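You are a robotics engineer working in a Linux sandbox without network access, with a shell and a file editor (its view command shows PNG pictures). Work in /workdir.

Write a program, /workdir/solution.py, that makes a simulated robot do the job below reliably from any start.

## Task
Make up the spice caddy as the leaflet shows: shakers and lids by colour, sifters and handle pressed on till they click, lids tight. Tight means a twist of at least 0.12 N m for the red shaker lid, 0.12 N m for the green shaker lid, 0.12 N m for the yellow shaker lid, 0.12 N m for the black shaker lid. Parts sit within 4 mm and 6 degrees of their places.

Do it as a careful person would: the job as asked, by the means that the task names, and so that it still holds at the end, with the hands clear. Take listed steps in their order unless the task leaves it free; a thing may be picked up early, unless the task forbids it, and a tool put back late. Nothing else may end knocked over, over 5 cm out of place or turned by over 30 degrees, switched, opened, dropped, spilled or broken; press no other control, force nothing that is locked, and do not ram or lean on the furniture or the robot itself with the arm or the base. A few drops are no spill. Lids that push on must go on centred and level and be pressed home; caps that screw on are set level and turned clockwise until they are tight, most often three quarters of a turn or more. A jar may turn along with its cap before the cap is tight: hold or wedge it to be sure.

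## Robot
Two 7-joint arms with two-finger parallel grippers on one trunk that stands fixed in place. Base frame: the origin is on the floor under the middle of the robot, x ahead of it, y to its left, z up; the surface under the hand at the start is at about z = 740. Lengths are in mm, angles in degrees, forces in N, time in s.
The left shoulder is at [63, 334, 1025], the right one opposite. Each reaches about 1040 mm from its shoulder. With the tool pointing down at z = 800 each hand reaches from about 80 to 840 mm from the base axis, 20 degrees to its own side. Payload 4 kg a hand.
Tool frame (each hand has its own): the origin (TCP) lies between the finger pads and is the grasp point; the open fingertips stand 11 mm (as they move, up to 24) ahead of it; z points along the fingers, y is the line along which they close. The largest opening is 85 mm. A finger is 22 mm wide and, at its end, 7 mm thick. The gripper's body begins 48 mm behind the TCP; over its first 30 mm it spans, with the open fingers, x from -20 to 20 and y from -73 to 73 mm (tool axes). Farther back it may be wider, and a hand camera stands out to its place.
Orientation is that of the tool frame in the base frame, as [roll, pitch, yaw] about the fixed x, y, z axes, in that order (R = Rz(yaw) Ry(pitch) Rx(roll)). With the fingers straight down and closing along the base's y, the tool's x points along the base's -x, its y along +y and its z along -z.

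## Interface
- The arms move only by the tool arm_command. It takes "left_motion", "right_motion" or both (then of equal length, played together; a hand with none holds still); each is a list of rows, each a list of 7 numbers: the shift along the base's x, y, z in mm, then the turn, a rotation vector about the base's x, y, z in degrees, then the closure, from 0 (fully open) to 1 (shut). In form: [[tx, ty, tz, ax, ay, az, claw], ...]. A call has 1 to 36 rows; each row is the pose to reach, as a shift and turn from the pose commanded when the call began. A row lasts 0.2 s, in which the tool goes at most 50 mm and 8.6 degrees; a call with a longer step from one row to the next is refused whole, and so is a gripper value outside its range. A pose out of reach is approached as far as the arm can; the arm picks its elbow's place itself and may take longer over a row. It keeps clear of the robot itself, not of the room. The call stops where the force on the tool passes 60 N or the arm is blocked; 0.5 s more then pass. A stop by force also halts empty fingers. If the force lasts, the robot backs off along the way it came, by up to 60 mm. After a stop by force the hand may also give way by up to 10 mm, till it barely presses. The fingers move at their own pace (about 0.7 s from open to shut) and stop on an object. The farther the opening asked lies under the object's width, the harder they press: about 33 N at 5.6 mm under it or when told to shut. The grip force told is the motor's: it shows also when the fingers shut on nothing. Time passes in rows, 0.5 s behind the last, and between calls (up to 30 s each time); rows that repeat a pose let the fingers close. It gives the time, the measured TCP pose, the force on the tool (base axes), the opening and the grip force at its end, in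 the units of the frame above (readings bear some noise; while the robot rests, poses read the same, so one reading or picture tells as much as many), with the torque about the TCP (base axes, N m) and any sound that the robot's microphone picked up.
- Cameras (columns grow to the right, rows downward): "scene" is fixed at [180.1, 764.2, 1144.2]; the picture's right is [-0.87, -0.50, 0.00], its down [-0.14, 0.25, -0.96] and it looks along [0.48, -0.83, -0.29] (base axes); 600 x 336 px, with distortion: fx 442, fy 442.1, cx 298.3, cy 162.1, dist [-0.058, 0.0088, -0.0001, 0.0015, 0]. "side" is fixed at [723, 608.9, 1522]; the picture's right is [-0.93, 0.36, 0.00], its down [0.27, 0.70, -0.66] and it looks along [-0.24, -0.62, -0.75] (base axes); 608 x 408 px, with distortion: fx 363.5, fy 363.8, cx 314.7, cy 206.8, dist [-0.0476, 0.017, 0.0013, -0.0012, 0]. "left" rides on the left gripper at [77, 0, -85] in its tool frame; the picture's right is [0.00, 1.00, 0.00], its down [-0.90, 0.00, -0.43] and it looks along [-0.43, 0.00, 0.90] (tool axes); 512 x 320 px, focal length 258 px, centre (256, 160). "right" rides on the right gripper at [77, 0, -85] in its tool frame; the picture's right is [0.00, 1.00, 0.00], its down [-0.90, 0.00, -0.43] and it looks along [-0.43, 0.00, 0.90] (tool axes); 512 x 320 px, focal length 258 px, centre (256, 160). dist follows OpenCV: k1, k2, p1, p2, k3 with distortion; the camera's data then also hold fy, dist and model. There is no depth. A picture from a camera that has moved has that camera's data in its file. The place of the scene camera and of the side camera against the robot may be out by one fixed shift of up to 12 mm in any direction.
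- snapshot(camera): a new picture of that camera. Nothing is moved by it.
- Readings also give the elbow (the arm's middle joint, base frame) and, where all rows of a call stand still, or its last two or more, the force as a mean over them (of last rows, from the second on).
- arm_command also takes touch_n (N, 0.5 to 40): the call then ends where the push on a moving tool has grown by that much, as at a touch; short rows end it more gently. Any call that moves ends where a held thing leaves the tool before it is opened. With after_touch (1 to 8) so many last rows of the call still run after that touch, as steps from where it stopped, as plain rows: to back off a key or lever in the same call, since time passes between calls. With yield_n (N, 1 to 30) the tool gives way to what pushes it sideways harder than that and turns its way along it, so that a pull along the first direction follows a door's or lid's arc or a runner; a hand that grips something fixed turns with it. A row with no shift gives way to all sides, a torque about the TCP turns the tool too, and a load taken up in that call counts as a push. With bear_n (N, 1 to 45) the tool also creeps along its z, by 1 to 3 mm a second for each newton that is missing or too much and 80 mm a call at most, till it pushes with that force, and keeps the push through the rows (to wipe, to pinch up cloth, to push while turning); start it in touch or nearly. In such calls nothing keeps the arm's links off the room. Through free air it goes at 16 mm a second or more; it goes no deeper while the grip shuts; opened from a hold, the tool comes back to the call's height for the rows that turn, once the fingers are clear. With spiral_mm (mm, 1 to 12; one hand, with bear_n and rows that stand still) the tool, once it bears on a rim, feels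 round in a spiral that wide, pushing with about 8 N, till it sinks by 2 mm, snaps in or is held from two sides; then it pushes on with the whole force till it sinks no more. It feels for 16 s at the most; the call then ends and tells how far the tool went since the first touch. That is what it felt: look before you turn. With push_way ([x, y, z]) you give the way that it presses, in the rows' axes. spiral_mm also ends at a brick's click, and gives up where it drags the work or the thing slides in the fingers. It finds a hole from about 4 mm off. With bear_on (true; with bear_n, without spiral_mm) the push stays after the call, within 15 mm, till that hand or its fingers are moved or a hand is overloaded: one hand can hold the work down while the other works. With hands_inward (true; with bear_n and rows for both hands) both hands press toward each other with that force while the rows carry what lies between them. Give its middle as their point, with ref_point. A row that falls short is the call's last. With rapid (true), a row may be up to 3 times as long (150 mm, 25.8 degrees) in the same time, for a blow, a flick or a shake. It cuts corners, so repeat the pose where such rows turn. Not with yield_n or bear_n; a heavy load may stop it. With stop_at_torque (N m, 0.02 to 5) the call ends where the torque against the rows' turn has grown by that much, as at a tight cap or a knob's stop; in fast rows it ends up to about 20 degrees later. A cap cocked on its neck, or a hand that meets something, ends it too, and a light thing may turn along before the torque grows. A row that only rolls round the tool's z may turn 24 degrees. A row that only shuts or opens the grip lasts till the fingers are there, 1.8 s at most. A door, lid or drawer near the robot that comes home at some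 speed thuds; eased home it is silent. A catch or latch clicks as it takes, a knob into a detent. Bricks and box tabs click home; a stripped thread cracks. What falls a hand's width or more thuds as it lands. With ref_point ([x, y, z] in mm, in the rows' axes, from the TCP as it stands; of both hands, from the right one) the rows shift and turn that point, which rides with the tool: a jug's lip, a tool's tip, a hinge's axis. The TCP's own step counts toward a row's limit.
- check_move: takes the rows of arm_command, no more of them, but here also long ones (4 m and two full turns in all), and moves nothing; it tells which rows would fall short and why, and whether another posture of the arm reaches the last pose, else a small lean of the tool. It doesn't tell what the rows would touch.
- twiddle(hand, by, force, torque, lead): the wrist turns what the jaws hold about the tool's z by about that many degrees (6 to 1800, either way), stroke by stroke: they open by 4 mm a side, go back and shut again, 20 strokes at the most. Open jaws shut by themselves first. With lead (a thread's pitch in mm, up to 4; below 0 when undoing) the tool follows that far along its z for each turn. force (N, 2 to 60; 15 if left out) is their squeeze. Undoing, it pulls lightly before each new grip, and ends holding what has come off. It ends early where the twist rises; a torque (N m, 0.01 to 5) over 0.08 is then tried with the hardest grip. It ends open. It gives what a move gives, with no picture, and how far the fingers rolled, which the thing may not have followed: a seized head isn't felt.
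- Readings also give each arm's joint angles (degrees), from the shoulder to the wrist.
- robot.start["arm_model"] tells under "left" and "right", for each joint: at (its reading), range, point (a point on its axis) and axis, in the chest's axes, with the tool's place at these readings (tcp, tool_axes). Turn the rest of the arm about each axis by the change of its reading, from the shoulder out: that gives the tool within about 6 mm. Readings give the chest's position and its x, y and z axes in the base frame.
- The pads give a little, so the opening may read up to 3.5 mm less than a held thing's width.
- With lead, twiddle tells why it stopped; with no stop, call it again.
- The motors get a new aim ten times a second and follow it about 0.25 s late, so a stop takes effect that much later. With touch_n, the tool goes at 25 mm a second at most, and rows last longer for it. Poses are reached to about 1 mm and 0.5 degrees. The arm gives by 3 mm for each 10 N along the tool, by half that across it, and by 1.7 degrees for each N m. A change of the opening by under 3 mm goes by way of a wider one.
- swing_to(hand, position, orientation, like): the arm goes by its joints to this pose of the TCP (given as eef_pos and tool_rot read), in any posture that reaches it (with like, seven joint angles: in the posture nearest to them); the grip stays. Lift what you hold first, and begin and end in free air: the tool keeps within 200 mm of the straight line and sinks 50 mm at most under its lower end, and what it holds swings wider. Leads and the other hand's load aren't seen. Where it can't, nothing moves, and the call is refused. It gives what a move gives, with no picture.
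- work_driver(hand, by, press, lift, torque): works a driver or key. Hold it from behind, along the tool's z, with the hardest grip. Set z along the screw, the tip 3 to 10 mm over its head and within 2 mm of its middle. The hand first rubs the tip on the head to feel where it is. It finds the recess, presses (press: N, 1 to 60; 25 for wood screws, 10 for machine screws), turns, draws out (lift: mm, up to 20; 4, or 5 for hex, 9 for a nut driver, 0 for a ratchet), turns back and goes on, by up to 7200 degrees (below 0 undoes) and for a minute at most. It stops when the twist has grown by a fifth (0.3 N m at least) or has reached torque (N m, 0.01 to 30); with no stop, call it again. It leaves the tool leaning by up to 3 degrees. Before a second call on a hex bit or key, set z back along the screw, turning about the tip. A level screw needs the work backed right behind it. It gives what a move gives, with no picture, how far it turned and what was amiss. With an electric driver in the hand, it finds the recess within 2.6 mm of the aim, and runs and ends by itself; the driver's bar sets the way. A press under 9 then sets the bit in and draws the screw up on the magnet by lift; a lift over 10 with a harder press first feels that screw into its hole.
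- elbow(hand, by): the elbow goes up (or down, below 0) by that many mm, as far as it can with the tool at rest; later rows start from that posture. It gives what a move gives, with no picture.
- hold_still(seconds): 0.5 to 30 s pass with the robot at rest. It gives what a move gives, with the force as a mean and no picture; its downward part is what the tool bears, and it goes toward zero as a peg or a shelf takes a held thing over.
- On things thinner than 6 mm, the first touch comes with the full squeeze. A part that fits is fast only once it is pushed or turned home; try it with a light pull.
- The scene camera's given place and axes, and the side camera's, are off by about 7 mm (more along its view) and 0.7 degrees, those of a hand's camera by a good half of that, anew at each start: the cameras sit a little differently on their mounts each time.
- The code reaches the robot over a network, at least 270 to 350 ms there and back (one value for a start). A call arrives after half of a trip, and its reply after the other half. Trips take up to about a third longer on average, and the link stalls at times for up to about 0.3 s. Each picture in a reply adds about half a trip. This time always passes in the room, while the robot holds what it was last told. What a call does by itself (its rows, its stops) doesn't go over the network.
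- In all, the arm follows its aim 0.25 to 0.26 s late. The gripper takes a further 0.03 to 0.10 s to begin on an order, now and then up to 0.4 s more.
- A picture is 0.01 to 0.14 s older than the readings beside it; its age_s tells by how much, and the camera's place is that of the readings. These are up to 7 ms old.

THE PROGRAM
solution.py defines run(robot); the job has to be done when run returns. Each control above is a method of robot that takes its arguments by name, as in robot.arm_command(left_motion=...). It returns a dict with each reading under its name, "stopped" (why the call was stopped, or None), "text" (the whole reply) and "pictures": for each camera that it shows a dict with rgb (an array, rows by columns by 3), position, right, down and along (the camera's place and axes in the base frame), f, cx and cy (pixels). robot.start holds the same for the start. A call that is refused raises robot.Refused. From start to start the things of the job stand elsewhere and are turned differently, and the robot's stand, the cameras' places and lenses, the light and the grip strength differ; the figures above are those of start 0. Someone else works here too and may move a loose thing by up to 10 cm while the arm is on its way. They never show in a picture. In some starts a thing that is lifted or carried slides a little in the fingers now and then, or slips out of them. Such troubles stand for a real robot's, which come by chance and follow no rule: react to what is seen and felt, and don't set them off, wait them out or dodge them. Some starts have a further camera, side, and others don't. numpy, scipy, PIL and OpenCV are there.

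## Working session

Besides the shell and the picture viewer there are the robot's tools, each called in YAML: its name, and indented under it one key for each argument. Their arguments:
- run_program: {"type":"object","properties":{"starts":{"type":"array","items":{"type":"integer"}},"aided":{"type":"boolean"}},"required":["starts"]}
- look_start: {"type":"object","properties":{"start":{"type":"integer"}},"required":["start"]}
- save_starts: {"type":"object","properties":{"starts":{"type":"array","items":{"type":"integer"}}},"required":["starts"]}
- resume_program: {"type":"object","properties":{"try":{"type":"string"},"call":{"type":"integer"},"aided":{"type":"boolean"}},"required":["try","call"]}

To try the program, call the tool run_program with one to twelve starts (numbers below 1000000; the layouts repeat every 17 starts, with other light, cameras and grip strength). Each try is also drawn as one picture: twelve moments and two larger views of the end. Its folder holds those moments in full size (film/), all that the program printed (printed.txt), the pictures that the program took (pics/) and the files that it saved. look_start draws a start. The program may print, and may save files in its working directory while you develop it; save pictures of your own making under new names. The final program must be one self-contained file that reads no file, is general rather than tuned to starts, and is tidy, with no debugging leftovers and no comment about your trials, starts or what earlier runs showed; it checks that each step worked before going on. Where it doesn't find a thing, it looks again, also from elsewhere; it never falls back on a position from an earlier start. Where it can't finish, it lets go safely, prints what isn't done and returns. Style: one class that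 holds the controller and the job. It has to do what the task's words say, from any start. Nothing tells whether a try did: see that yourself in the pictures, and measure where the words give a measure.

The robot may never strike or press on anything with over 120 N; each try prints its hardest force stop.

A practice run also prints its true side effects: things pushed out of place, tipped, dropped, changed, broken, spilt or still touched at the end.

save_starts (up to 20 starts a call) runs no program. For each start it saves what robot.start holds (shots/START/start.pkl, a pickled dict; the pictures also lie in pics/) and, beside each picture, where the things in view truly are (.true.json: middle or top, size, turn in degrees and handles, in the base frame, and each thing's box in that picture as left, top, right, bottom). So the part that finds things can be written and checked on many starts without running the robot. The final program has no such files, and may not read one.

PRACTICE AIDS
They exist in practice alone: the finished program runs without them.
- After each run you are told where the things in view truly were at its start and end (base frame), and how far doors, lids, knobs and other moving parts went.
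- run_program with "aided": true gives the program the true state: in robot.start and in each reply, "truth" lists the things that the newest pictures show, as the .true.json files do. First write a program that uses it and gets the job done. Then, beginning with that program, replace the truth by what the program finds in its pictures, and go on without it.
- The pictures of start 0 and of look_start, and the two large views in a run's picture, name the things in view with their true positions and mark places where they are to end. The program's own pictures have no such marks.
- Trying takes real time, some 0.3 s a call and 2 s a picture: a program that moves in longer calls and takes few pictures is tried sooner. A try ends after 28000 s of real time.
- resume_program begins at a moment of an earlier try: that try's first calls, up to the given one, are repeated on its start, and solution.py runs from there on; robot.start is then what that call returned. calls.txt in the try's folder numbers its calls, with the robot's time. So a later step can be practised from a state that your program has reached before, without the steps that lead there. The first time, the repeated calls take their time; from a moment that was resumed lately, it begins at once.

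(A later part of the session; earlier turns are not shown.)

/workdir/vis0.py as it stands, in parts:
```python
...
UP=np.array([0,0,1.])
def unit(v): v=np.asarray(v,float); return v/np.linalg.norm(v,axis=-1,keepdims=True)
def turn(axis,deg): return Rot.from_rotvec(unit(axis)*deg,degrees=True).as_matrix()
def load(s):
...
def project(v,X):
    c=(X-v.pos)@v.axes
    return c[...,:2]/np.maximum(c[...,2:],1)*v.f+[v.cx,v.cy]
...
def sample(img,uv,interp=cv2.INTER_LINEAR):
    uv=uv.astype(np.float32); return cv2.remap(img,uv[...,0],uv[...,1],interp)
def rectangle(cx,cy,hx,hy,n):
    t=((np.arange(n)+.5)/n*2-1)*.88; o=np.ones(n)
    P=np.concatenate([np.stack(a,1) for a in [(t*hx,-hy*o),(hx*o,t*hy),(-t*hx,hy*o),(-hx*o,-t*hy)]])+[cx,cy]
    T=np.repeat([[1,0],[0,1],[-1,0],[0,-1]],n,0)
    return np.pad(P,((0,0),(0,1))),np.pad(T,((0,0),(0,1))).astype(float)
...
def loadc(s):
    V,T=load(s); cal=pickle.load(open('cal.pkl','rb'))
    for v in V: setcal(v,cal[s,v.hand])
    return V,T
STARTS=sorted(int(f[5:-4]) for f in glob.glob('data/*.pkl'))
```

View /workdir/v/a.png

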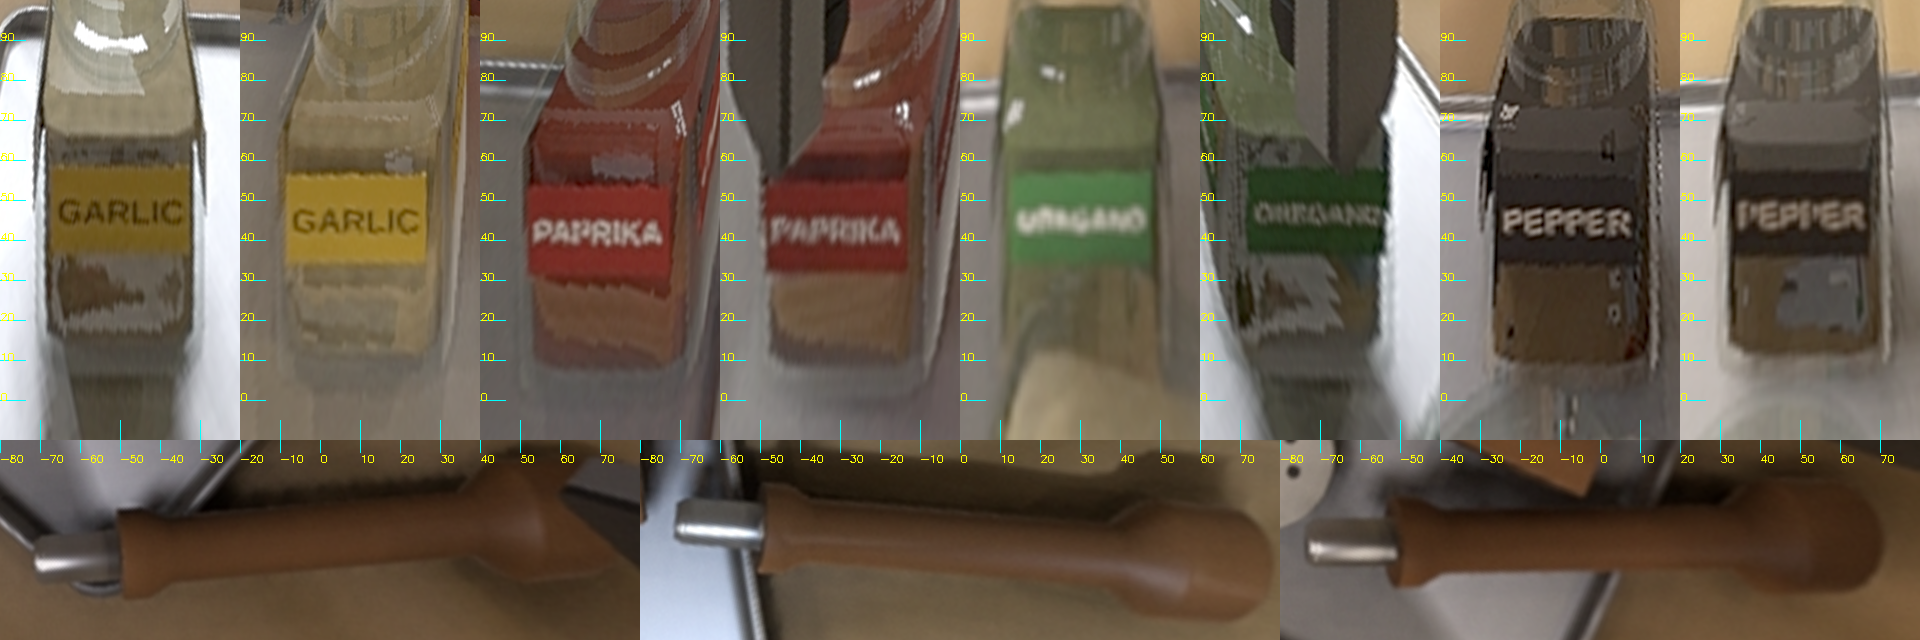

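```bash
cd /workdir && ls && cat vis0.py && cat collect.py
```

```text
cal.pkl
collect.py
data
ex_base.py
geo.py
mont.py
pics
pm.py
runs
short.sh
shots
solution.py
start0
v
vis0.py
import numpy as np, cv2, pickle, glob
from types import SimpleNamespace as NS
from scipy.spatial.transform import Rotation as Rot
UP=np.array([0,0,1.])
def unit(v): v=np.asarray(v,float); return v/np.linalg.norm(v,axis=-1,keepdims=True)
def turn(axis,deg): return Rot.from_rotvec(unit(axis)*deg,degrees=True).as_matrix()
def load(s):
    d=pickle.load(open(f'data/{s}.pkl','rb'))
    V=[]
    for p in d['views']:
        v=NS(**p); v.axes0=np.stack([p['right'],p['down'],p['along']],1); v.pos0=p['position']; v.img=cv2.GaussianBlur(p['rgb'].astype(np.float32),(0,0),.7); V.append(v)
        v.pos,v.axes=v.pos0,v.axes0
        m=np.ones(p['rgb'].shape[:2],np.uint8)
        w=v.opening/2; tip=11+57*(np.sqrt(1-((w-5)/57)**2)-.753)
        for sg in (-1,1):
            for (x,y0,y1,z0,z1) in [(14,w-3,w+16,tip+3,tip-40),(22,w-4,w+36,tip-30,-60)]:
                B=np.array([[a*x,sg*b,c] for a in (-1,1) for b in (y0,y1) for c in (z0,z1)])
                uv=project(v,v.tcp+B@v.rot.T); cv2.fillConvexPoly(m,cv2.convexHull(uv.astype(np.int32)),0)
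        v.clear=m
    return V,d['things']
def project(v,X):
    c=(X-v.pos)@v.axes
    return c[...,:2]/np.maximum(c[...,2:],1)*v.f+[v.cx,v.cy]
def setcal(v,c):
    v.pos=v.pos0+v.axes0@c[:3]; v.axes=v.axes0@Rot.from_rotvec(c[3:6],degrees=True).as_matrix()
def sample(img,uv,interp=cv2.INTER_LINEAR):
    uv=uv.astype(np.float32); return cv2.remap(img,uv[...,0],uv[...,1],interp)
def rectangle(cx,cy,hx,hy,n):
    t=((np.arange(n)+.5)/n*2-1)*.88; o=np.ones(n)
    P=np.concatenate([np.stack(a,1) for a in [(t*hx,-hy*o),(hx*o,t*hy),(-t*hx,hy*o),(-hx*o,-t*hy)]])+[cx,cy]
    T=np.repeat([[1,0],[0,1],[-1,0],[0,-1]],n,0)
    return np.pad(P,((0,0),(0,1))),np.pad(T,((0,0),(0,1))).astype(float)
def fit(views,outline,x0,spread,reaches):
    x=np.array(x0,float); spread=np.array(spread,float)
    for reach in reaches:
        J,D,W=[],[],[]
        offs=np.arange(-reach-1,reach+1.01,.5)
        for v in views:
            P,T=outline(v,x); uv=project(v,P); t=unit(project(v,P+T*.1)-uv); n=np.stack([-t[:,1],t[:,0]],1)
            line=uv[:,None]+offs[:,None]*n[:,None]
            ok=sample(v.clear,line,cv2.INTER_NEAREST).min(1)>0
            prof=sum(sample(v.img,line+k*t[:,None]) for k in (-1,0,1))/3
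            g=np.linalg.norm(prof[:,2:]-prof[:,:-2],axis=2); o=offs[1:-1]
            pk=(g[:,1:-1]>=g[:,2:])&(g[:,1:-1]>g[:,:-2])
            k=np.argmax(pk*np.sqrt(g[:,1:-1])*np.exp(-.7*(o[1:-1]/reach)**2),1)+1; i=np.arange(len(k))
            a,b,c=g[i,k-1],g[i,k],g[i,k+1]
            d=o[k]+.25*np.clip((a-c)/np.minimum(a-2*b+c,-1e-6),-2,2)
            w=pk[i,k-1]*np.clip((b-2)/8,0,1)
            cols=[]
            for j in range(len(x)):
                e=np.zeros(len(x)); e[j]=.05; cols.append(((project(v,outline(v,x+e)[0])-uv)*n).sum(1)/.05)
            J.append(np.stack(cols,1)[ok]); D.append(d[ok]); W.append(w[ok])
        J,D,W=np.concatenate(J),np.concatenate(D),np.concatenate(W); dx=np.zeros(len(x))
        for s in (.6,.3,.2,.2):
            w=W/(1+((D-J@dx)/max(s*reach,.35))**2)
            dx=np.linalg.solve(J.T@(J*w[:,None])+np.diag(spread**-2.),J.T@(w*D)+(x0-x)/spread**2)
        x+=dx
    r=D-J@dx
    return x,(W*(abs(r)<1)).mean(),np.median(abs(r[W>.5]))
def caddy_lines():
    parts=[rectangle(0,0,89.8,89.8,16),rectangle(0,0,6.2,6.2,3)]
    for a in (-1,1):
        for b in (-1,1): parts+=[rectangle(a*46,b*46,24.2,24.2,8),rectangle(a*80.6,b*46,6.55,24.05,6)]
    return [np.concatenate(z) for z in zip(*parts)]
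CP,CT=caddy_lines()
def loadc(s):
    V,T=load(s); cal=pickle.load(open('cal.pkl','rb'))
    for v in V: setcal(v,cal[s,v.hand])
    return V,T
STARTS=sorted(int(f[5:-4]) for f in glob.glob('data/*.pkl'))
import numpy as np, pickle, time
from scipy.spatial.transform import Rotation as Rot
UP=np.array([0,0,1.])
def unit(v): return np.asarray(v,float)/np.linalg.norm(v)
def turn(axis,deg): return Rot.from_rotvec(unit(axis)*deg,degrees=True).as_matrix()
def down(yaw, lean=0.0): return turn(UP,yaw)@turn([0,1,0],-lean)@np.diag([-1.,1,-1])
SH={'left':np.array([60,330,1025.]),'right':np.array([60,-330,1025.])}
def posture(h,p,R):
    w=p-309.5*R[:,2]-SH[h]; d=np.linalg.norm(w); a=w/d
    al=(420.8**2-314.5**2+d*d)/(2*d); e=a*al+unit(UP-a*a[2])*np.sqrt(max(420.8**2-al*al,0))
    f=unit(w-e); n=np.cross(f,R[:,2])
    return d,np.degrees(np.arccos(f@R[:,2])),np.degrees(np.arctan2(np.cross(n,-R[:,1])@R[:,2],-n@R[:,1]))
class C:
    def __init__(s, robot):
        s.r = robot; s.o = robot.start; s.w={'left':85,'right':85}; s.views=[]; s.T={}
        s.things=list(s.o['truth'])
    def pos(s,h): return np.array(s.o[h+'_eef_pos'],float)
    def rot(s,h): return Rot.from_euler('xyz', s.o[h+'_tool_rot'], degrees=True).as_matrix()
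    def move(s,h,p,R=None,w=None):
        p0,R0=s.pos(h),s.rot(h); R=R0 if R is None else R; p=np.array(p,float)
        if w is not None: s.w[h]=w
        ax=np.cross(R0[:,2],R[:,2]); ang=np.arctan2(np.linalg.norm(ax),R0[:,2]@R[:,2]); sw=ax/max(np.linalg.norm(ax),1e-9)*ang
        M=(Rot.from_rotvec(sw).as_matrix()@R0).T@R; tw=np.degrees(np.arctan2(M[1,0],M[0,0]))
        want=posture(h,p,R)[2]-posture(h,p0,R0)[2]; tw+=360*round((want-tw)/360)
        n=max(1,int(np.ceil(max(np.linalg.norm(p-p0)/45,np.hypot(tw,np.degrees(ang))/8.2))))
        rows=[[*map(float,(p-p0)*k/n),*map(float,Rot.from_matrix(Rot.from_rotvec(sw*k/n).as_matrix()@turn(R0[:,2],tw*k/n)).as_rotvec(degrees=True)),1-s.w[h]/85] for k in list(range(1,n+1))+[n]]
        if len(rows)>36:
            k=n//2; s.move(h,(p+p0)/2,Rot.from_rotvec(sw/2).as_matrix()@turn(R0[:,2],tw/2)@R0); return s.move(h,p,R)
        s.o=s.r.arm_command(**{h+'_motion':rows})
        e=np.linalg.norm(s.pos(h)-p)
        if e>12 or s.o['stopped']: print('MISS',h,p,e,s.o['stopped'],np.round(posture(h,p,R)),s.o[h+'_joint angles'])
    def snap(s,h,tag):
        o=s.r.snapshot(camera=h); p=dict(o['pictures'][h]); p.update(hand=h,tag=tag,tcp=s.pos(h),rot=s.rot(h),opening=s.o[h+'_grip_width'],truth=o['truth'],joints=s.o[h+'_joint angles'],elbow=s.o[h+'_elbow'])
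        s.views.append(p)
        for t in o['truth']:
            s.things=[u for u in s.things if not(u['name']==t['name'] and (t['name']!='white sifter' or np.hypot(*np.subtract(u['centre'],t['centre'])[:2])<20))]+[t]
    def over(s,h,target,z,yaw,lean=0,w=None):
        target=np.array(target,float); R=down(yaw,lean); p=target-R[:,2]*(z-target[2])
        for i in range(20):
            if posture(h,p,R)[0]<712 and (p-310*R[:,2])[0]<640 or posture(h,p,R)[0]<712 and (p-310*R[:,2])[2]<1255: break
            Q=turn(np.cross(target-SH[h],UP),3); R=Q@R; p=target+Q@(p-target)
        p[2]=max(p[2],z)
        if abs(posture(h,p,R)[2])>150: return False
        s.move(h,p,R,w); return True
def run(robot):
    c=C(robot); t0=time.time(); rng=np.random.default_rng(int(c.pos('left')[0]*10))
    c.o=robot.swing_to(hand='right',position=[420,-320,980],orientation=[180,0,90],like=[0,20,0,100,0,60,90])
    c.o=robot.swing_to(hand='left',position=[450,300,980],orientation=[180,0,-90],like=[0,20,0,100,0,60,90])
    for h,sg in (('left',1),('right',-1)):
        for y in ((40,200,360,500) if h=='left' else (40,190,340)):
            c.move(h,[600,sg*y,980],down(sg*90),85); c.snap(h,'survey')
        if h=='right': c.move(h,[600,-350,990],down(-90,22)); c.snap(h,'survey')
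        cad=[t for t in c.things if t['name']=='spice caddy'][0]['centre']
        for yaw,z,lean in [(50,930,0),(120,870,-15),(190,900,0),(260,870,0)]:
            if c.over(h,[cad[0],cad[1],774],z,sg*yaw,lean): c.snap(h,'caddy')
        c.move(h,c.pos(h)+[-30,0,50])
        th=[t for t in c.things if (t['name'].endswith('shaker') if h=='left' else t['name'].endswith((' lid','sifter','handle')))]
        hd=[t for t in c.things if t['name']=='caddy handle'][0]
        if h=='right':
            sif=[t for t in th if t['name']=='white sifter']; oth=[t for t in th if t['name'] in('red shaker lid','green shaker lid')]
            th=[sif[rng.integers(len(sif))],oth[rng.integers(2)]]+[t for t in th if t['name'] in ('black shaker lid','yellow shaker lid')]+[hd]
        for t in th:
            p=np.array(t['centre']); top=t['foot_top_z'][1]; p[:2]+=rng.normal(0,3,2)
            if h=='left':
                yaw=(t['yaw']-45)%90+45+rng.normal(0,4)
                c.over(h,p,875,yaw,w=62); c.snap(h,t['name'])
            else:
                yaw=-rng.uniform(50,120)
                if p[0]>cad[0]+90: yaw=-70
                near=hd['tilt']<30 and np.hypot(*(p-hd['centre'])[:2])<130
                c.move(h,[*c.pos(h)[:2],max(930,c.pos(h)[2])])
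                c.over(h,p,935,yaw,w=56)
                if not near: c.over(h,p,850 if t is hd else 815,yaw)
                c.snap(h,t['name'])
                if t is hd: c.move(h,[*c.pos(h)[:2],935]); c.over(h,p,935,yaw-70); c.snap(h,t['name'])
        c.move(h,[*c.pos(h)[:2],max(930,c.pos(h)[2])])
        c.move(h,[400,480 if h=='left' else -320,960],down(sg*90),85)
    pickle.dump(dict(views=c.views,things=c.things,start={k:v for k,v in robot.start.items()}),open('data.pkl','wb'))
    print('done',len(c.views),time.time()-t0)
```

```bash
cd /workdir && cat geo.py pm.py short.sh && python3 -c "
import pickle
d=pickle.load(open('data/17.pkl','rb'))
print(d.keys())
for t in d['things']: print(t)
for v in d['views']: print(v['hand'],v['tag'],v['tcp'],v['rot'])
"
```

```text
import numpy as np, cv2, pickle
def pic(f):
    d=pickle.load(open(f,'rb')); return list(d['pictures'].values())[0]
def proj(p,X):
    X=np.asarray(X,float)-p['position']; z=X@p['along']
    x=X@p['right']/z; y=X@p['down']/z
    if 'dist' in p:
        k1,k2,p1,p2,k3=p['dist']; r=x*x+y*y; g=1+k1*r+k2*r*r+k3*r**3
        x,y=x*g+2*p1*x*y+p2*(r+2*x*x), y*g+p1*(r+2*y*y)+2*p2*x*y
    return np.stack([p['cx']+p['f']*x,p['cy']+p.get('fy',p['f'])*y],-1)
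def back(p,uv,z):
    uv=np.asarray(uv,float)
    d=p['along']+(uv[...,:1]-p['cx'])/p['f']*p['right']+(uv[...,1:]-p['cy'])/p['f']*p['down']
    return p['position']+d*((z-p['position'][2])/d[...,2:])
def rect(p,c,z,half,res):
    a=np.arange(-half,half,res)
    X=np.stack(np.broadcast_arrays(c[0]+a[:,None],c[1]+a[None,:],z),-1)
    uv=proj(p,X).astype(np.float32)
    return cv2.remap(p['rgb'],uv[...,0],uv[...,1],cv2.INTER_CUBIC)
import sys, pickle, numpy as np, cv2
# pm.py out scale cols files...
out,sc,cols=sys.argv[1],float(sys.argv[2]),int(sys.argv[3])
ims=[]
for f in sys.argv[4:]:
    if f.endswith('.pkl'):
        d=pickle.load(open(f,'rb')); im=list(d['pictures'].values())[0]['rgb'][...,::-1]
    else: im=cv2.imread(f)
    im=cv2.resize(np.ascontiguousarray(im),None,fx=sc,fy=sc,interpolation=cv2.INTER_CUBIC if sc>=1 else cv2.INTER_AREA)
    cv2.putText(im,f.split('/')[-1][:-4],(4,14),0,0.5,(255,255,0),1)
    ims.append(im)
h=max(i.shape[0] for i in ims); w=max(i.shape[1] for i in ims)
rows=-(-len(ims)//cols)
M=np.zeros((rows*h,cols*w,3),np.uint8)
for k,i in enumerate(ims): M[k//cols*h:k//cols*h+i.shape[0],k%cols*w:k%cols*w+i.shape[1]]=i
cv2.imwrite(out,M)
sed -e 's/ J \[[^]]*\]//' -e 's/\["stopped in row \([0-9]*\) ([a-z ]*): the force on the tool changed.*/TOUCH \1/' -e 's/, /,/g' -e '/^dict_keys/d' "$@" | cut -c1-260
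dict_keys(['views', 'things', 'start'])
{'name': 'linen tub', 'centre': [955.0, 410.0, 780.0], 'size': [300.0, 150.0, 80.0], 'yaw': -90.0, 'tilt': 0, 'foot_top_z': [740.0, 820.0]}
{'name': 'shaker tray', 'centre': [654.0, 186.0, 746.0], 'size': [200.0, 200.0, 12.0], 'yaw': -87.0, 'tilt': 0, 'foot_top_z': [740.0, 752.0]}
{'name': 'caddy leaflet', 'centre': [888.0, -117.0, 873.0], 'size': [420.0, 193.0, 265.0], 'yaw': -88.0, 'tilt': 0, 'foot_top_z': [740.0, 1005.0]}
{'name': 'spice caddy', 'centre': [655.0, -46.0, 757.0], 'size': [180.0, 180.0, 34.0], 'yaw': -85.0, 'tilt': 0, 'foot_top_z': [740.0, 774.0]}
{'name': 'paprika shaker', 'centre': [687.0, 126.0, 788.0], 'size': [46.0, 46.0, 88.0], 'yaw': -116.0, 'tilt': 0, 'foot_top_z': [744.0, 832.0]}
{'name': 'oregano shaker', 'centre': [604.0, 231.0, 788.0], 'size': [46.0, 46.0, 88.0], 'yaw': -91.0, 'tilt': 0, 'foot_top_z': [744.0, 832.0]}
{'name': 'garlic shaker', 'centre': [507.0, 224.0, 784.0], 'size': [46.0, 46.0, 88.0], 'yaw': 86.0, 'tilt': 0, 'foot_top_z': [740.0, 828.0]}
{'name': 'pepper shaker', 'centre': [713.0, 365.0, 784.0], 'size': [46.0, 46.0, 88.0], 'yaw': -168.0, 'tilt': 0, 'foot_top_z': [740.0, 828.0]}
{'name': 'white sifter', 'centre': [467.0, -159.0, 745.0], 'size': [38.0, 38.0, 11.0], 'yaw': 53.0, 'tilt': 0, 'foot_top_z': [740.0, 751.0]}
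{'name': 'red shaker lid', 'centre': [685.0, -352.0, 756.0], 'size': [47.0, 47.0, 25.0], 'yaw': 90.0, 'tilt': 0, 'foot_top_z': [744.0, 769.0]}
{'name': 'white sifter', 'centre': [504.0, -276.0, 745.0], 'size': [38.0, 38.0, 11.0], 'yaw': 70.0, 'tilt': 0, 'foot_top_z': [740.0, 751.0]}
{'name': 'green shaker lid', 'centre': [685.0, -232.0, 756.0], 'size': [47.0, 47.0, 25.0], 'yaw': 90.0, 'tilt': 0, 'foot_top_z': [744.0, 769.0]}
{'name': 'white sifter', 'centre': [600.0, -350.0, 749.0], 'size': [38.0, 38.0, 11.0], 'yaw': 90.0, 'tilt': 0, 'foot_top_z': [744.0, 755.0]}
{'name': 'yellow shaker lid', 'centre': [685.0, -412.0, 756.0], 'size': [47.0, 47.0, 25.0], 'yaw': 90.0, 'tilt': 0, 'foot_top_z': [744.0, 769.0]}
{'name': 'white sifter', 'centre': [600.0, -410.0, 749.0], 'size': [38.0, 38.0, 11.0], 'yaw': 90.0, 'tilt': 0, 'foot_top_z': [744.0, 755.0]}
{'name': 'black shaker lid', 'centre': [685.0, -292.0, 756.0], 'size': [47.0, 47.0, 25.0], 'yaw': 90.0, 'tilt': 0, 'foot_top_z': [744.0, 769.0]}
{'name': 'caddy handle', 'centre': [645.0, -465.0, 819.0], 'size': [30.0, 30.0, 145.0], 'yaw': 90.0, 'tilt': 0, 'foot_top_z': [747.0, 892.0]}
{'name': 'lid tray', 'centre': [645.0, -350.0, 754.0], 'size': [320.0, 190.0, 28.0], 'yaw': -90.0, 'tilt': 0, 'foot_top_z': [740.0, 768.0]}
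{'name': 'teal t-shirt', 'centre': [914.0, -524.0, 776.0], 'corners': [[815.0, -489.0, 746.0], [985.0, -623.0, 748.0], [1015.0, -574.0, 748.0], [867.0, -406.0, 752.0]], 'top_z': 855.0, 'own_corners': [[993.0, -519.0, 745.0], [921.0, -528.0, 745.0], [865.0, -426.0, 745.0], [969.0, -601.0, 745.0]], 'lies_open': 0.2, 'neck': [830.0, -501.0, 749.0]}
left survey [598.4  41.6 979.5] [[ 1.74532837e-03 -9.99992385e-01  3.49064610e-03]
 [-9.99998477e-01 -1.74531773e-03  6.09233293e-06]
 [ 2.16840434e-19 -3.49065142e-03 -9.99993908e-01]]
left survey [601.9 197.1 979.4] [[-1.74532837e-03 -9.99992385e-01  3.49064610e-03]
 [-9.99998477e-01  1.74531773e-03 -6.09233293e-06]
 [-2.16840434e-19 -3.49065142e-03 -9.99993908e-01]]
left survey [601.3 359.5 980.8] [[ 1.66533454e-16 -9.99993908e-01 -3.49065142e-03]
 [-1.00000000e+00 -1.66533454e-16 -2.16840434e-19]
 [-2.16840434e-19  3.49065142e-03 -9.99993908e-01]]
left survey [599.  500.3 979.7] [[-1.74532837e-03 -9.99992385e-01 -3.49064610e-03]
 [-9.99998477e-01  1.74531773e-03  6.09233293e-06]
 [ 2.16840434e-19  3.49065142e-03 -9.99993908e-01]]
left caddy [637.  -37.6 932.2] [[-0.6400473  -0.76282458  0.09185918]
 [-0.76820863  0.63752417 -0.05846726]
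 [-0.01396218 -0.10798883 -0.99405406]]
left caddy [645.2 -22.7 867.2] [[ 4.82508247e-01 -8.66025404e-01  1.31094589e-01]
 [-8.35728799e-01 -5.00000000e-01 -2.27062489e-01]
 [ 2.62189179e-01  1.11022302e-16 -9.65016494e-01]]
left caddy [650.4 -43.2 900.9] [[ 0.98377752  0.17394094  0.04389011]
 [ 0.17523747 -0.98413839 -0.02763082]
 [ 0.03838781  0.03487377 -0.99865419]]
left caddy [650.9 -43.5 870.5] [[ 0.17876926  0.98287809  0.04463411]
 [ 0.98370372 -0.17766607 -0.02759997]
 [-0.01919744  0.04884077 -0.99862207]]
left paprika shaker [686.8 131.  874.5] [[-4.87856687e-01 -8.72923720e-01  1.79409753e-04]
 [-8.72916759e-01  4.87853598e-01  3.89853735e-03]
 [-3.49065142e-03  1.74531773e-03 -9.99992385e-01]]
left oregano shaker [604.2 229.8 874. ] [[ 0.00872652 -0.99995588  0.00347529]
 [-0.9999604  -0.00872039  0.00177571]
 [-0.00174533 -0.00349065 -0.99999238]]
left garlic shaker [505.9 229.4 875.8] [[-0.1529856  -0.98822734  0.00145777]
 [-0.98822688  0.15298259 -0.00199179]
 [ 0.00174533 -0.00174533 -0.99999695]]
left pepper shaker [712.9 359.6 874.9] [[ 0.26218918 -0.96499298 -0.00673703]
 [-0.96501649 -0.26218279 -0.00183041]
 [ 0.          0.00698126 -0.99997563]]
right survey [600.8 -41.  979.3] [[-1.74532571e-03  9.99998477e-01 -3.04617110e-06]
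 [ 9.99996954e-01  1.74532837e-03  1.74532571e-03]
 [ 1.74532837e-03  1.22514845e-16 -9.99998477e-01]]
right survey [ 601.1 -192.   980. ] [[-1.74532837e-03  9.99998477e-01  1.22464493e-16]
 [ 9.99998477e-01  1.74532837e-03  2.13741080e-19]
 [ 0.00000000e+00  1.22464680e-16 -1.00000000e+00]]
right survey [ 600.5 -336.4  981.1] [[-3.49064610e-03  9.99993908e-01  6.09233293e-06]
 [ 9.99992385e-01  3.49065142e-03 -1.74531773e-03]
 [-1.74532837e-03 -1.22514845e-16 -9.99998477e-01]]
right survey [ 597.6 -350.3  990.3] [[ 0.0016171   0.9999981   0.00108869]
 [ 0.92652722 -0.00108869 -0.37622616]
 [-0.37622426  0.0016171  -0.92652722]]
right caddy [654.6 -45.9 929.4] [[-6.41448655e-01  7.67162029e-01  2.45849363e-03]
 [ 7.67163983e-01  6.41450992e-01 -2.19412824e-04]
 [-1.74532837e-03  1.74532571e-03 -9.99996954e-01]]
right caddy [643.4 -68.7 869.2] [[ 4.84194891e-01  8.65151421e-01  1.30645808e-01]
 [ 8.35280018e-01 -5.01510737e-01  2.25375846e-01]
 [ 2.60504509e-01  1.24900090e-16 -9.65472631e-01]]
right caddy [654.5 -44.8 901. ] [[ 9.84807753e-01 -1.73647913e-01  3.03073090e-04]
 [-1.73648178e-01 -9.84806253e-01  1.71881291e-03]
 [ 2.71050543e-20 -1.74532837e-03 -9.99998477e-01]]
right caddy [654.5 -46.8 869.1] [[ 1.71929100e-01 -9.85107826e-01 -1.71933925e-03]
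 [-9.85109326e-01 -1.71928838e-01 -3.00072736e-04]
 [-1.08420217e-19  1.74532837e-03 -9.99998477e-01]]
right white sifter [ 598.2 -403.4  933.2] [[ 0.16160284  0.98685323  0.00228649]
 [ 0.9868497  -0.16160959  0.00316271]
 [ 0.00349065  0.00174532 -0.99999238]]
right green shaker lid [ 684.8 -235.8  814.9] [[-5.97625147e-01  8.01775644e-01  9.81891976e-17]
 [ 8.01775644e-01  5.97625147e-01  7.31879723e-17]
 [ 0.00000000e+00  1.22464680e-16 -1.00000000e+00]]
right yellow shaker lid [ 685.3 -413.3  935. ] [[-3.38737404e-01  9.40880769e-01  5.91208901e-04]
 [ 9.40879336e-01  3.38737920e-01 -1.64214589e-03]
 [-1.74532837e-03 -1.22623266e-16 -9.99998477e-01]]
right black shaker lid [ 683.2 -293.7  814.9] [[-3.15649037e-01  9.48876012e-01 -1.16203797e-16]
 [ 9.48876012e-01  3.15649037e-01 -3.86558583e-17]
 [ 0.00000000e+00 -1.22464680e-16 -1.00000000e+00]]
right caddy handle [ 644.9 -467.   934.8] [[-4.06736024e-01  9.13545458e-01 -7.09889001e-04]
 [ 9.13544066e-01  4.06736643e-01  1.59443680e-03]
 [ 1.74532837e-03 -1.22623266e-16 -9.99998477e-01]]
right caddy handle [ 644.3 -466.1  936.1] [[ 7.16906240e-01  6.97169591e-01  6.89094283e-05]
 [ 6.97160855e-01 -7.16897745e-01  4.93603055e-03]
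 [ 3.49065142e-03 -3.49063015e-03 -9.99987815e-01]]
```

```bash
cd /workdir && cat > mv.py <<'EOF'
import sys, pickle, numpy as np, cv2
# mv.py out start idx,idx scale cols
out,s,idx,sc,cols=sys.argv[1],sys.argv[2],sys.argv[3],float(sys.argv[4]),int(sys.argv[5])
ims=[]
for ss in s.split(','):
  d=pickle.load(open(f'data/{ss}.pkl','rb'))
  for i in idx.split(','):
    v=d['views'][int(i)]; im=cv2.resize(np.ascontiguousarray(v['rgb'][...,::-1]),None,fx=sc,fy=sc,interpolation=cv2.INTER_CUBIC if sc>=1 else cv2.INTER_AREA)
    cv2.putText(im,f"{ss}:{i} {v['tag']}",(4,14),0,0.5,(255,255,0),1); ims.append(im)
h,w=ims[0].shape[:2]; rows=-(-len(ims)//cols); M=np.zeros((rows*h,cols*w,3),np.uint8)
for k,i in enumerate(ims): M[k//cols*h:k//cols*h+h,k%cols*w:k%cols*w+w]=i
cv2.imwrite(out,M)
EOF
python3 mv.py v/a.png 19 0,1,2,3,8,9,12,13,14,15,21,24 1 3; python3 - <<'EOF'
import pickle,glob
for f in sorted(glob.glob('/workdir/data/*.pkl')):
    d=pickle.load(open(f,'rb'))
    print(f[-6:-4],len(d['views']),sorted(set(t['name'] for t in d['things'] if not any(k in t['name'] for k in ('shaker','sifter','caddy','lid tray')))))
EOF
```

```text
17 26 ['linen tub', 'teal t-shirt']
18 26 ['checked napkin', 'linen tub', 'teal t-shirt']
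19 26 ['linen tub', 'teal t-shirt']
20 26 ['teal t-shirt', 'wash basket']
21 26 ['linen tub', 'teal t-shirt', 'wash basket']
22 26 ['linen tub', 'teal t-shirt']
24 26 ['checked napkin', 'linen tub', 'teal t-shirt', 'wash basket']
25 26 ['linen tub', 'teal t-shirt', 'wash basket']
26 26 ['linen tub', 'teal t-shirt']
28 26 ['linen tub', 'teal t-shirt']
30 26 ['teal t-shirt', 'wash basket']
32 26 ['teal t-shirt', 'wash basket']
33 26 ['teal t-shirt', 'wash basket']
```

View /workdir/v/a.png

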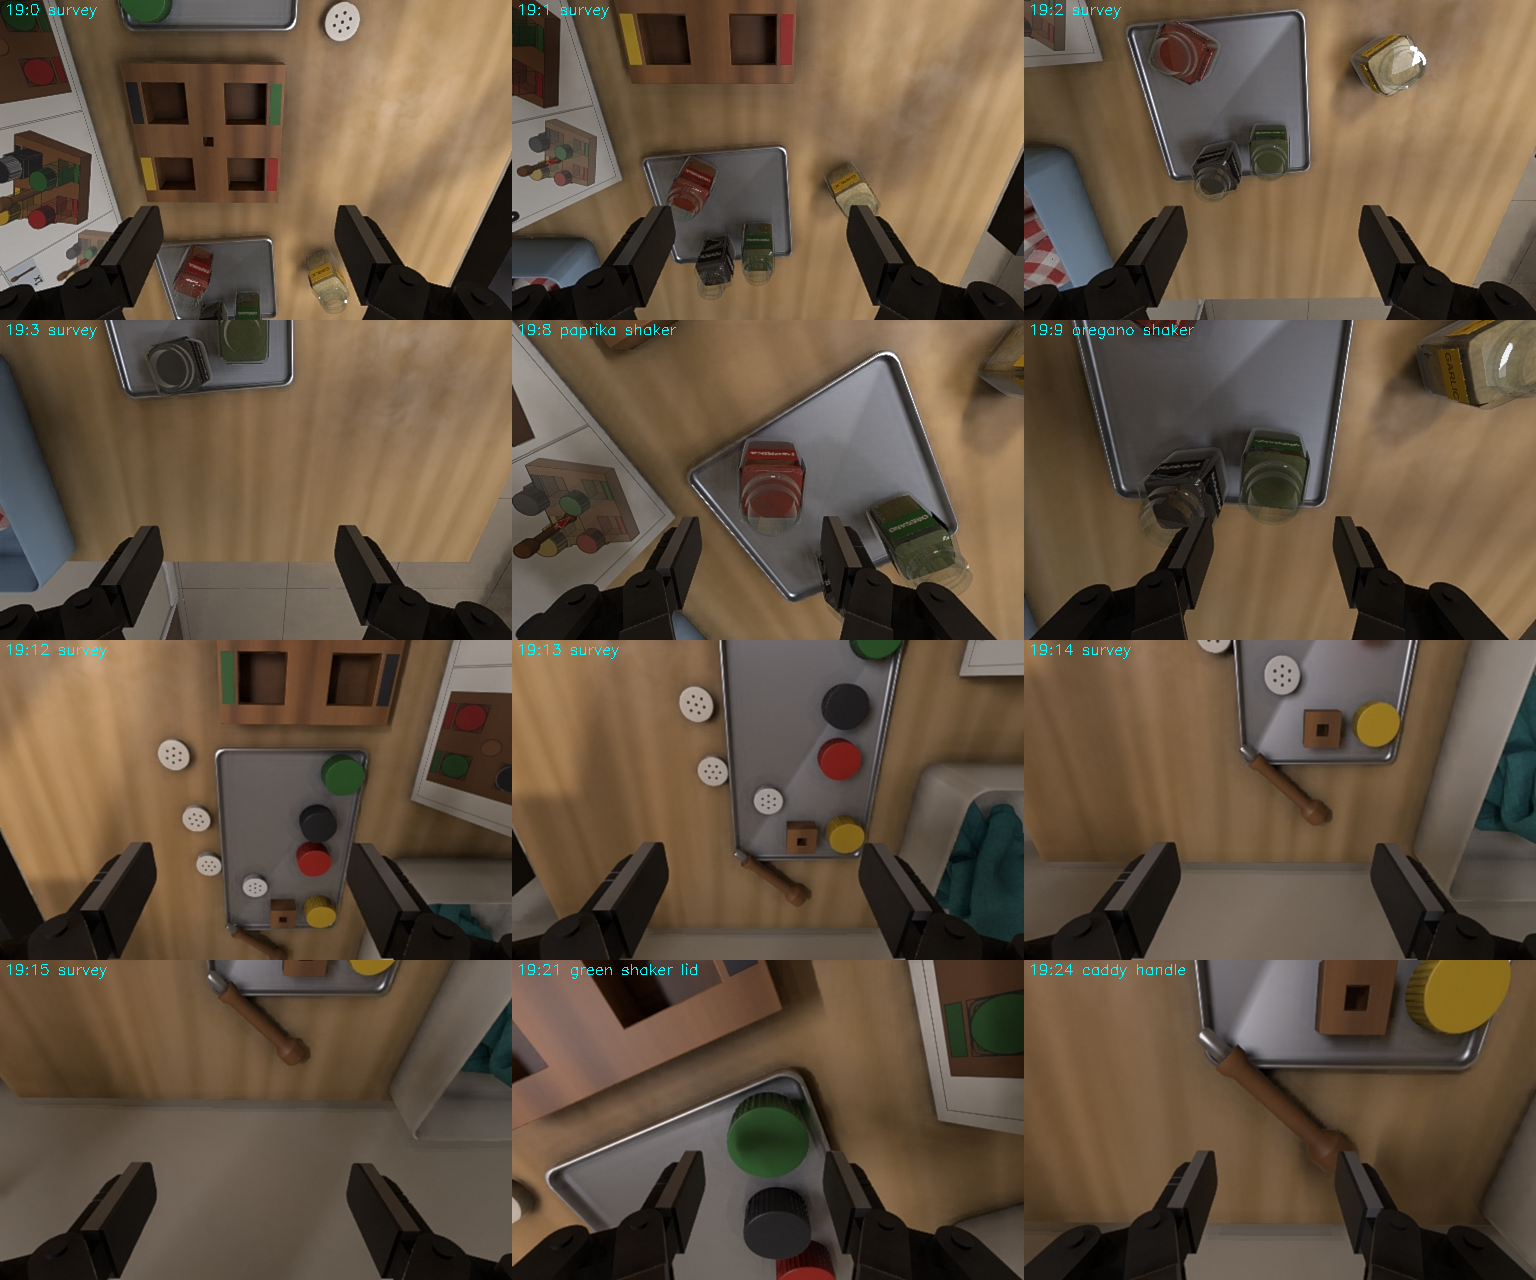

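```bash
cd /workdir && cat > colstat.py <<'EOF'
from vis0 import *
import collections
def feat(img):
    L=np.log(img+6); return np.stack([L[...,0]-L[...,1],L[...,1]-L[...,2],L.mean(-1)],-1)
S=collections.defaultdict(list)
for s in STARTS:
    V,T=loadc(s)
    for h in ('left','right'):
        sv=[v for v in V if v.hand==h and v.tag=='survey']
        g=np.stack(np.meshgrid(np.arange(400,760,8.),np.arange(-450,560,8.),[740.]),-1)[:,:,0]
        F=np.concatenate([sample(feat(v.img),project(v,g))[sample(v.clear,project(v,g),0)>0] for v in sv])
        F=F[F[:,1]>np.median(F[:,1])-.1]
        ref=np.median(F,0); S['ref'].append(ref)
        print(s,h,ref.round(2),[np.median(sample(feat(v.img),project(v,g))[sample(v.clear,project(v,g),0)>0],0)[2].round(2) for v in sv]) if s<20 else 0
        for v in [v for v in V if v.hand==h]:
            f=feat(v.img)-ref
            def add(n,P):
                uv=project(v,np.array(P,float))[None]
                if sample(v.clear,uv,0).min()>0: S[n].append(np.median(sample(f,uv)[0],0))
            ring=lambda c,r,z:[[c[0]+r*np.cos(a),c[1]+r*np.sin(a),z] for a in np.arange(8)*.785]
            for t in T:
                c=t['centre']; n=t['name']; top=t['foot_top_z'][1]
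                if n.endswith(' lid'): add(n,ring(c,10,top))
                if n=='white sifter': add(n,ring(c,15.5,top))
                if n.endswith('shaker'):
                    add(n+' top',ring(c,8,top-28))
                    for k in range(4):
                        R=turn(UP,t['yaw']+90*k); 
                        if unit(v.pos-(c+R@[23,0,0]))@R[:,0]>.3: add(n+' label',[c+R@[23,a,b] for a in (-12,-4,4,12) for b in (-7,9)])
                if n=='spice caddy':
                    R=turn(UP,t['yaw']+90)
                    for m,a,b in (('red',-1,1),('green',-1,-1),('yellow',1,1),('black',1,-1)): add('mark '+m,[c+R@[a*80.6,b*46+k,17] for k in (-10,0,10)])
                    add('caddy',[c+R@[a,b,17] for a,b in ((0,30),(30,0),(-30,0),(0,-30))])
                if n=='caddy handle' and t['tilt']>30: add('handle',[c])
                if n=='lid tray': add('tray',[[c[0]-20,c[1]+k,744] for k in (-30,30,90)])
                if n=='caddy leaflet': pass
for n,a in sorted(S.items()):
    a=np.array(a); print(f'{n:22s}',len(a),' '.join(str(np.percentile(a[:,k],[2,15,50,85,98]).round(2)) for k in range(3)))
EOF
python3 colstat.py
```

```text
17 left [0.25 0.38 4.66] [np.float32(4.6), np.float32(4.54), np.float32(4.66), np.float32(4.7)]Traceback (most recent call last):
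  File "/workdir/colstat.py", line 22, in <module>
    c=t['centre']; n=t['name']; top=t['foot_top_z'][1]
                                    ~^^^^^^^^^^^^^^
KeyError: 'foot_top_z'
```

```bash
cd /workdir && cat > lay.py <<'EOF'
import json,glob,numpy as np,cv2
M=np.full((3*400,6*300,3),255,np.uint8)
col={'red':(0,0,220),'paprika':(0,0,220),'green':(0,150,0),'oregano':(0,150,0),'yellow':(0,190,220),'garlic':(0,190,220),'black':(0,0,0),'pepper':(0,0,0)}
for s in range(17):
    T={}
    for f in glob.glob(f'shots/{s}/pics/*.true.json'):
        d=json.load(open(f)); d=d['things'] if isinstance(d,dict) and 'things' in d else d
        for t in d:
            if 'size' in t: T[(t['name'],tuple(t['centre']))]=t
    ox,oy=s%6*300,s//6*400
    P=lambda p:(int(ox+(p[0]-350)*.33+20),int(oy+200-p[1]*.31*1.0))
    for t in T.values():
        c=t['centre']; a=np.radians(t['yaw']); R=np.array([[np.cos(a),-np.sin(a)],[np.sin(a),np.cos(a)]]); sx,sy=t['size'][0]/2,t['size'][1]/2
        k=col.get(t['name'].split()[0],(120,120,120))
        if t['name']=='caddy handle': k=(255,0,0)
        if t['name'].endswith(' lid') or 'sifter' in t['name']: cv2.circle(M,P(c),int(sx*.32),k,1 if 'sifter' in t['name'] else -1)
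        else: cv2.polylines(M,[np.array([P(c[:2]+R@[u*sx,v*sy]) for u,v in((1,1),(1,-1),(-1,-1),(-1,1))])],True,k,1)
    cv2.putText(M,str(s),(ox+3,oy+20),0,.7,(0,0,0),2); cv2.rectangle(M,(ox,oy),(ox+300,oy+400),(200,200,200))
cv2.imwrite('v/a.png',M)
EOF
python3 lay.py
```

```text
(no output)
```

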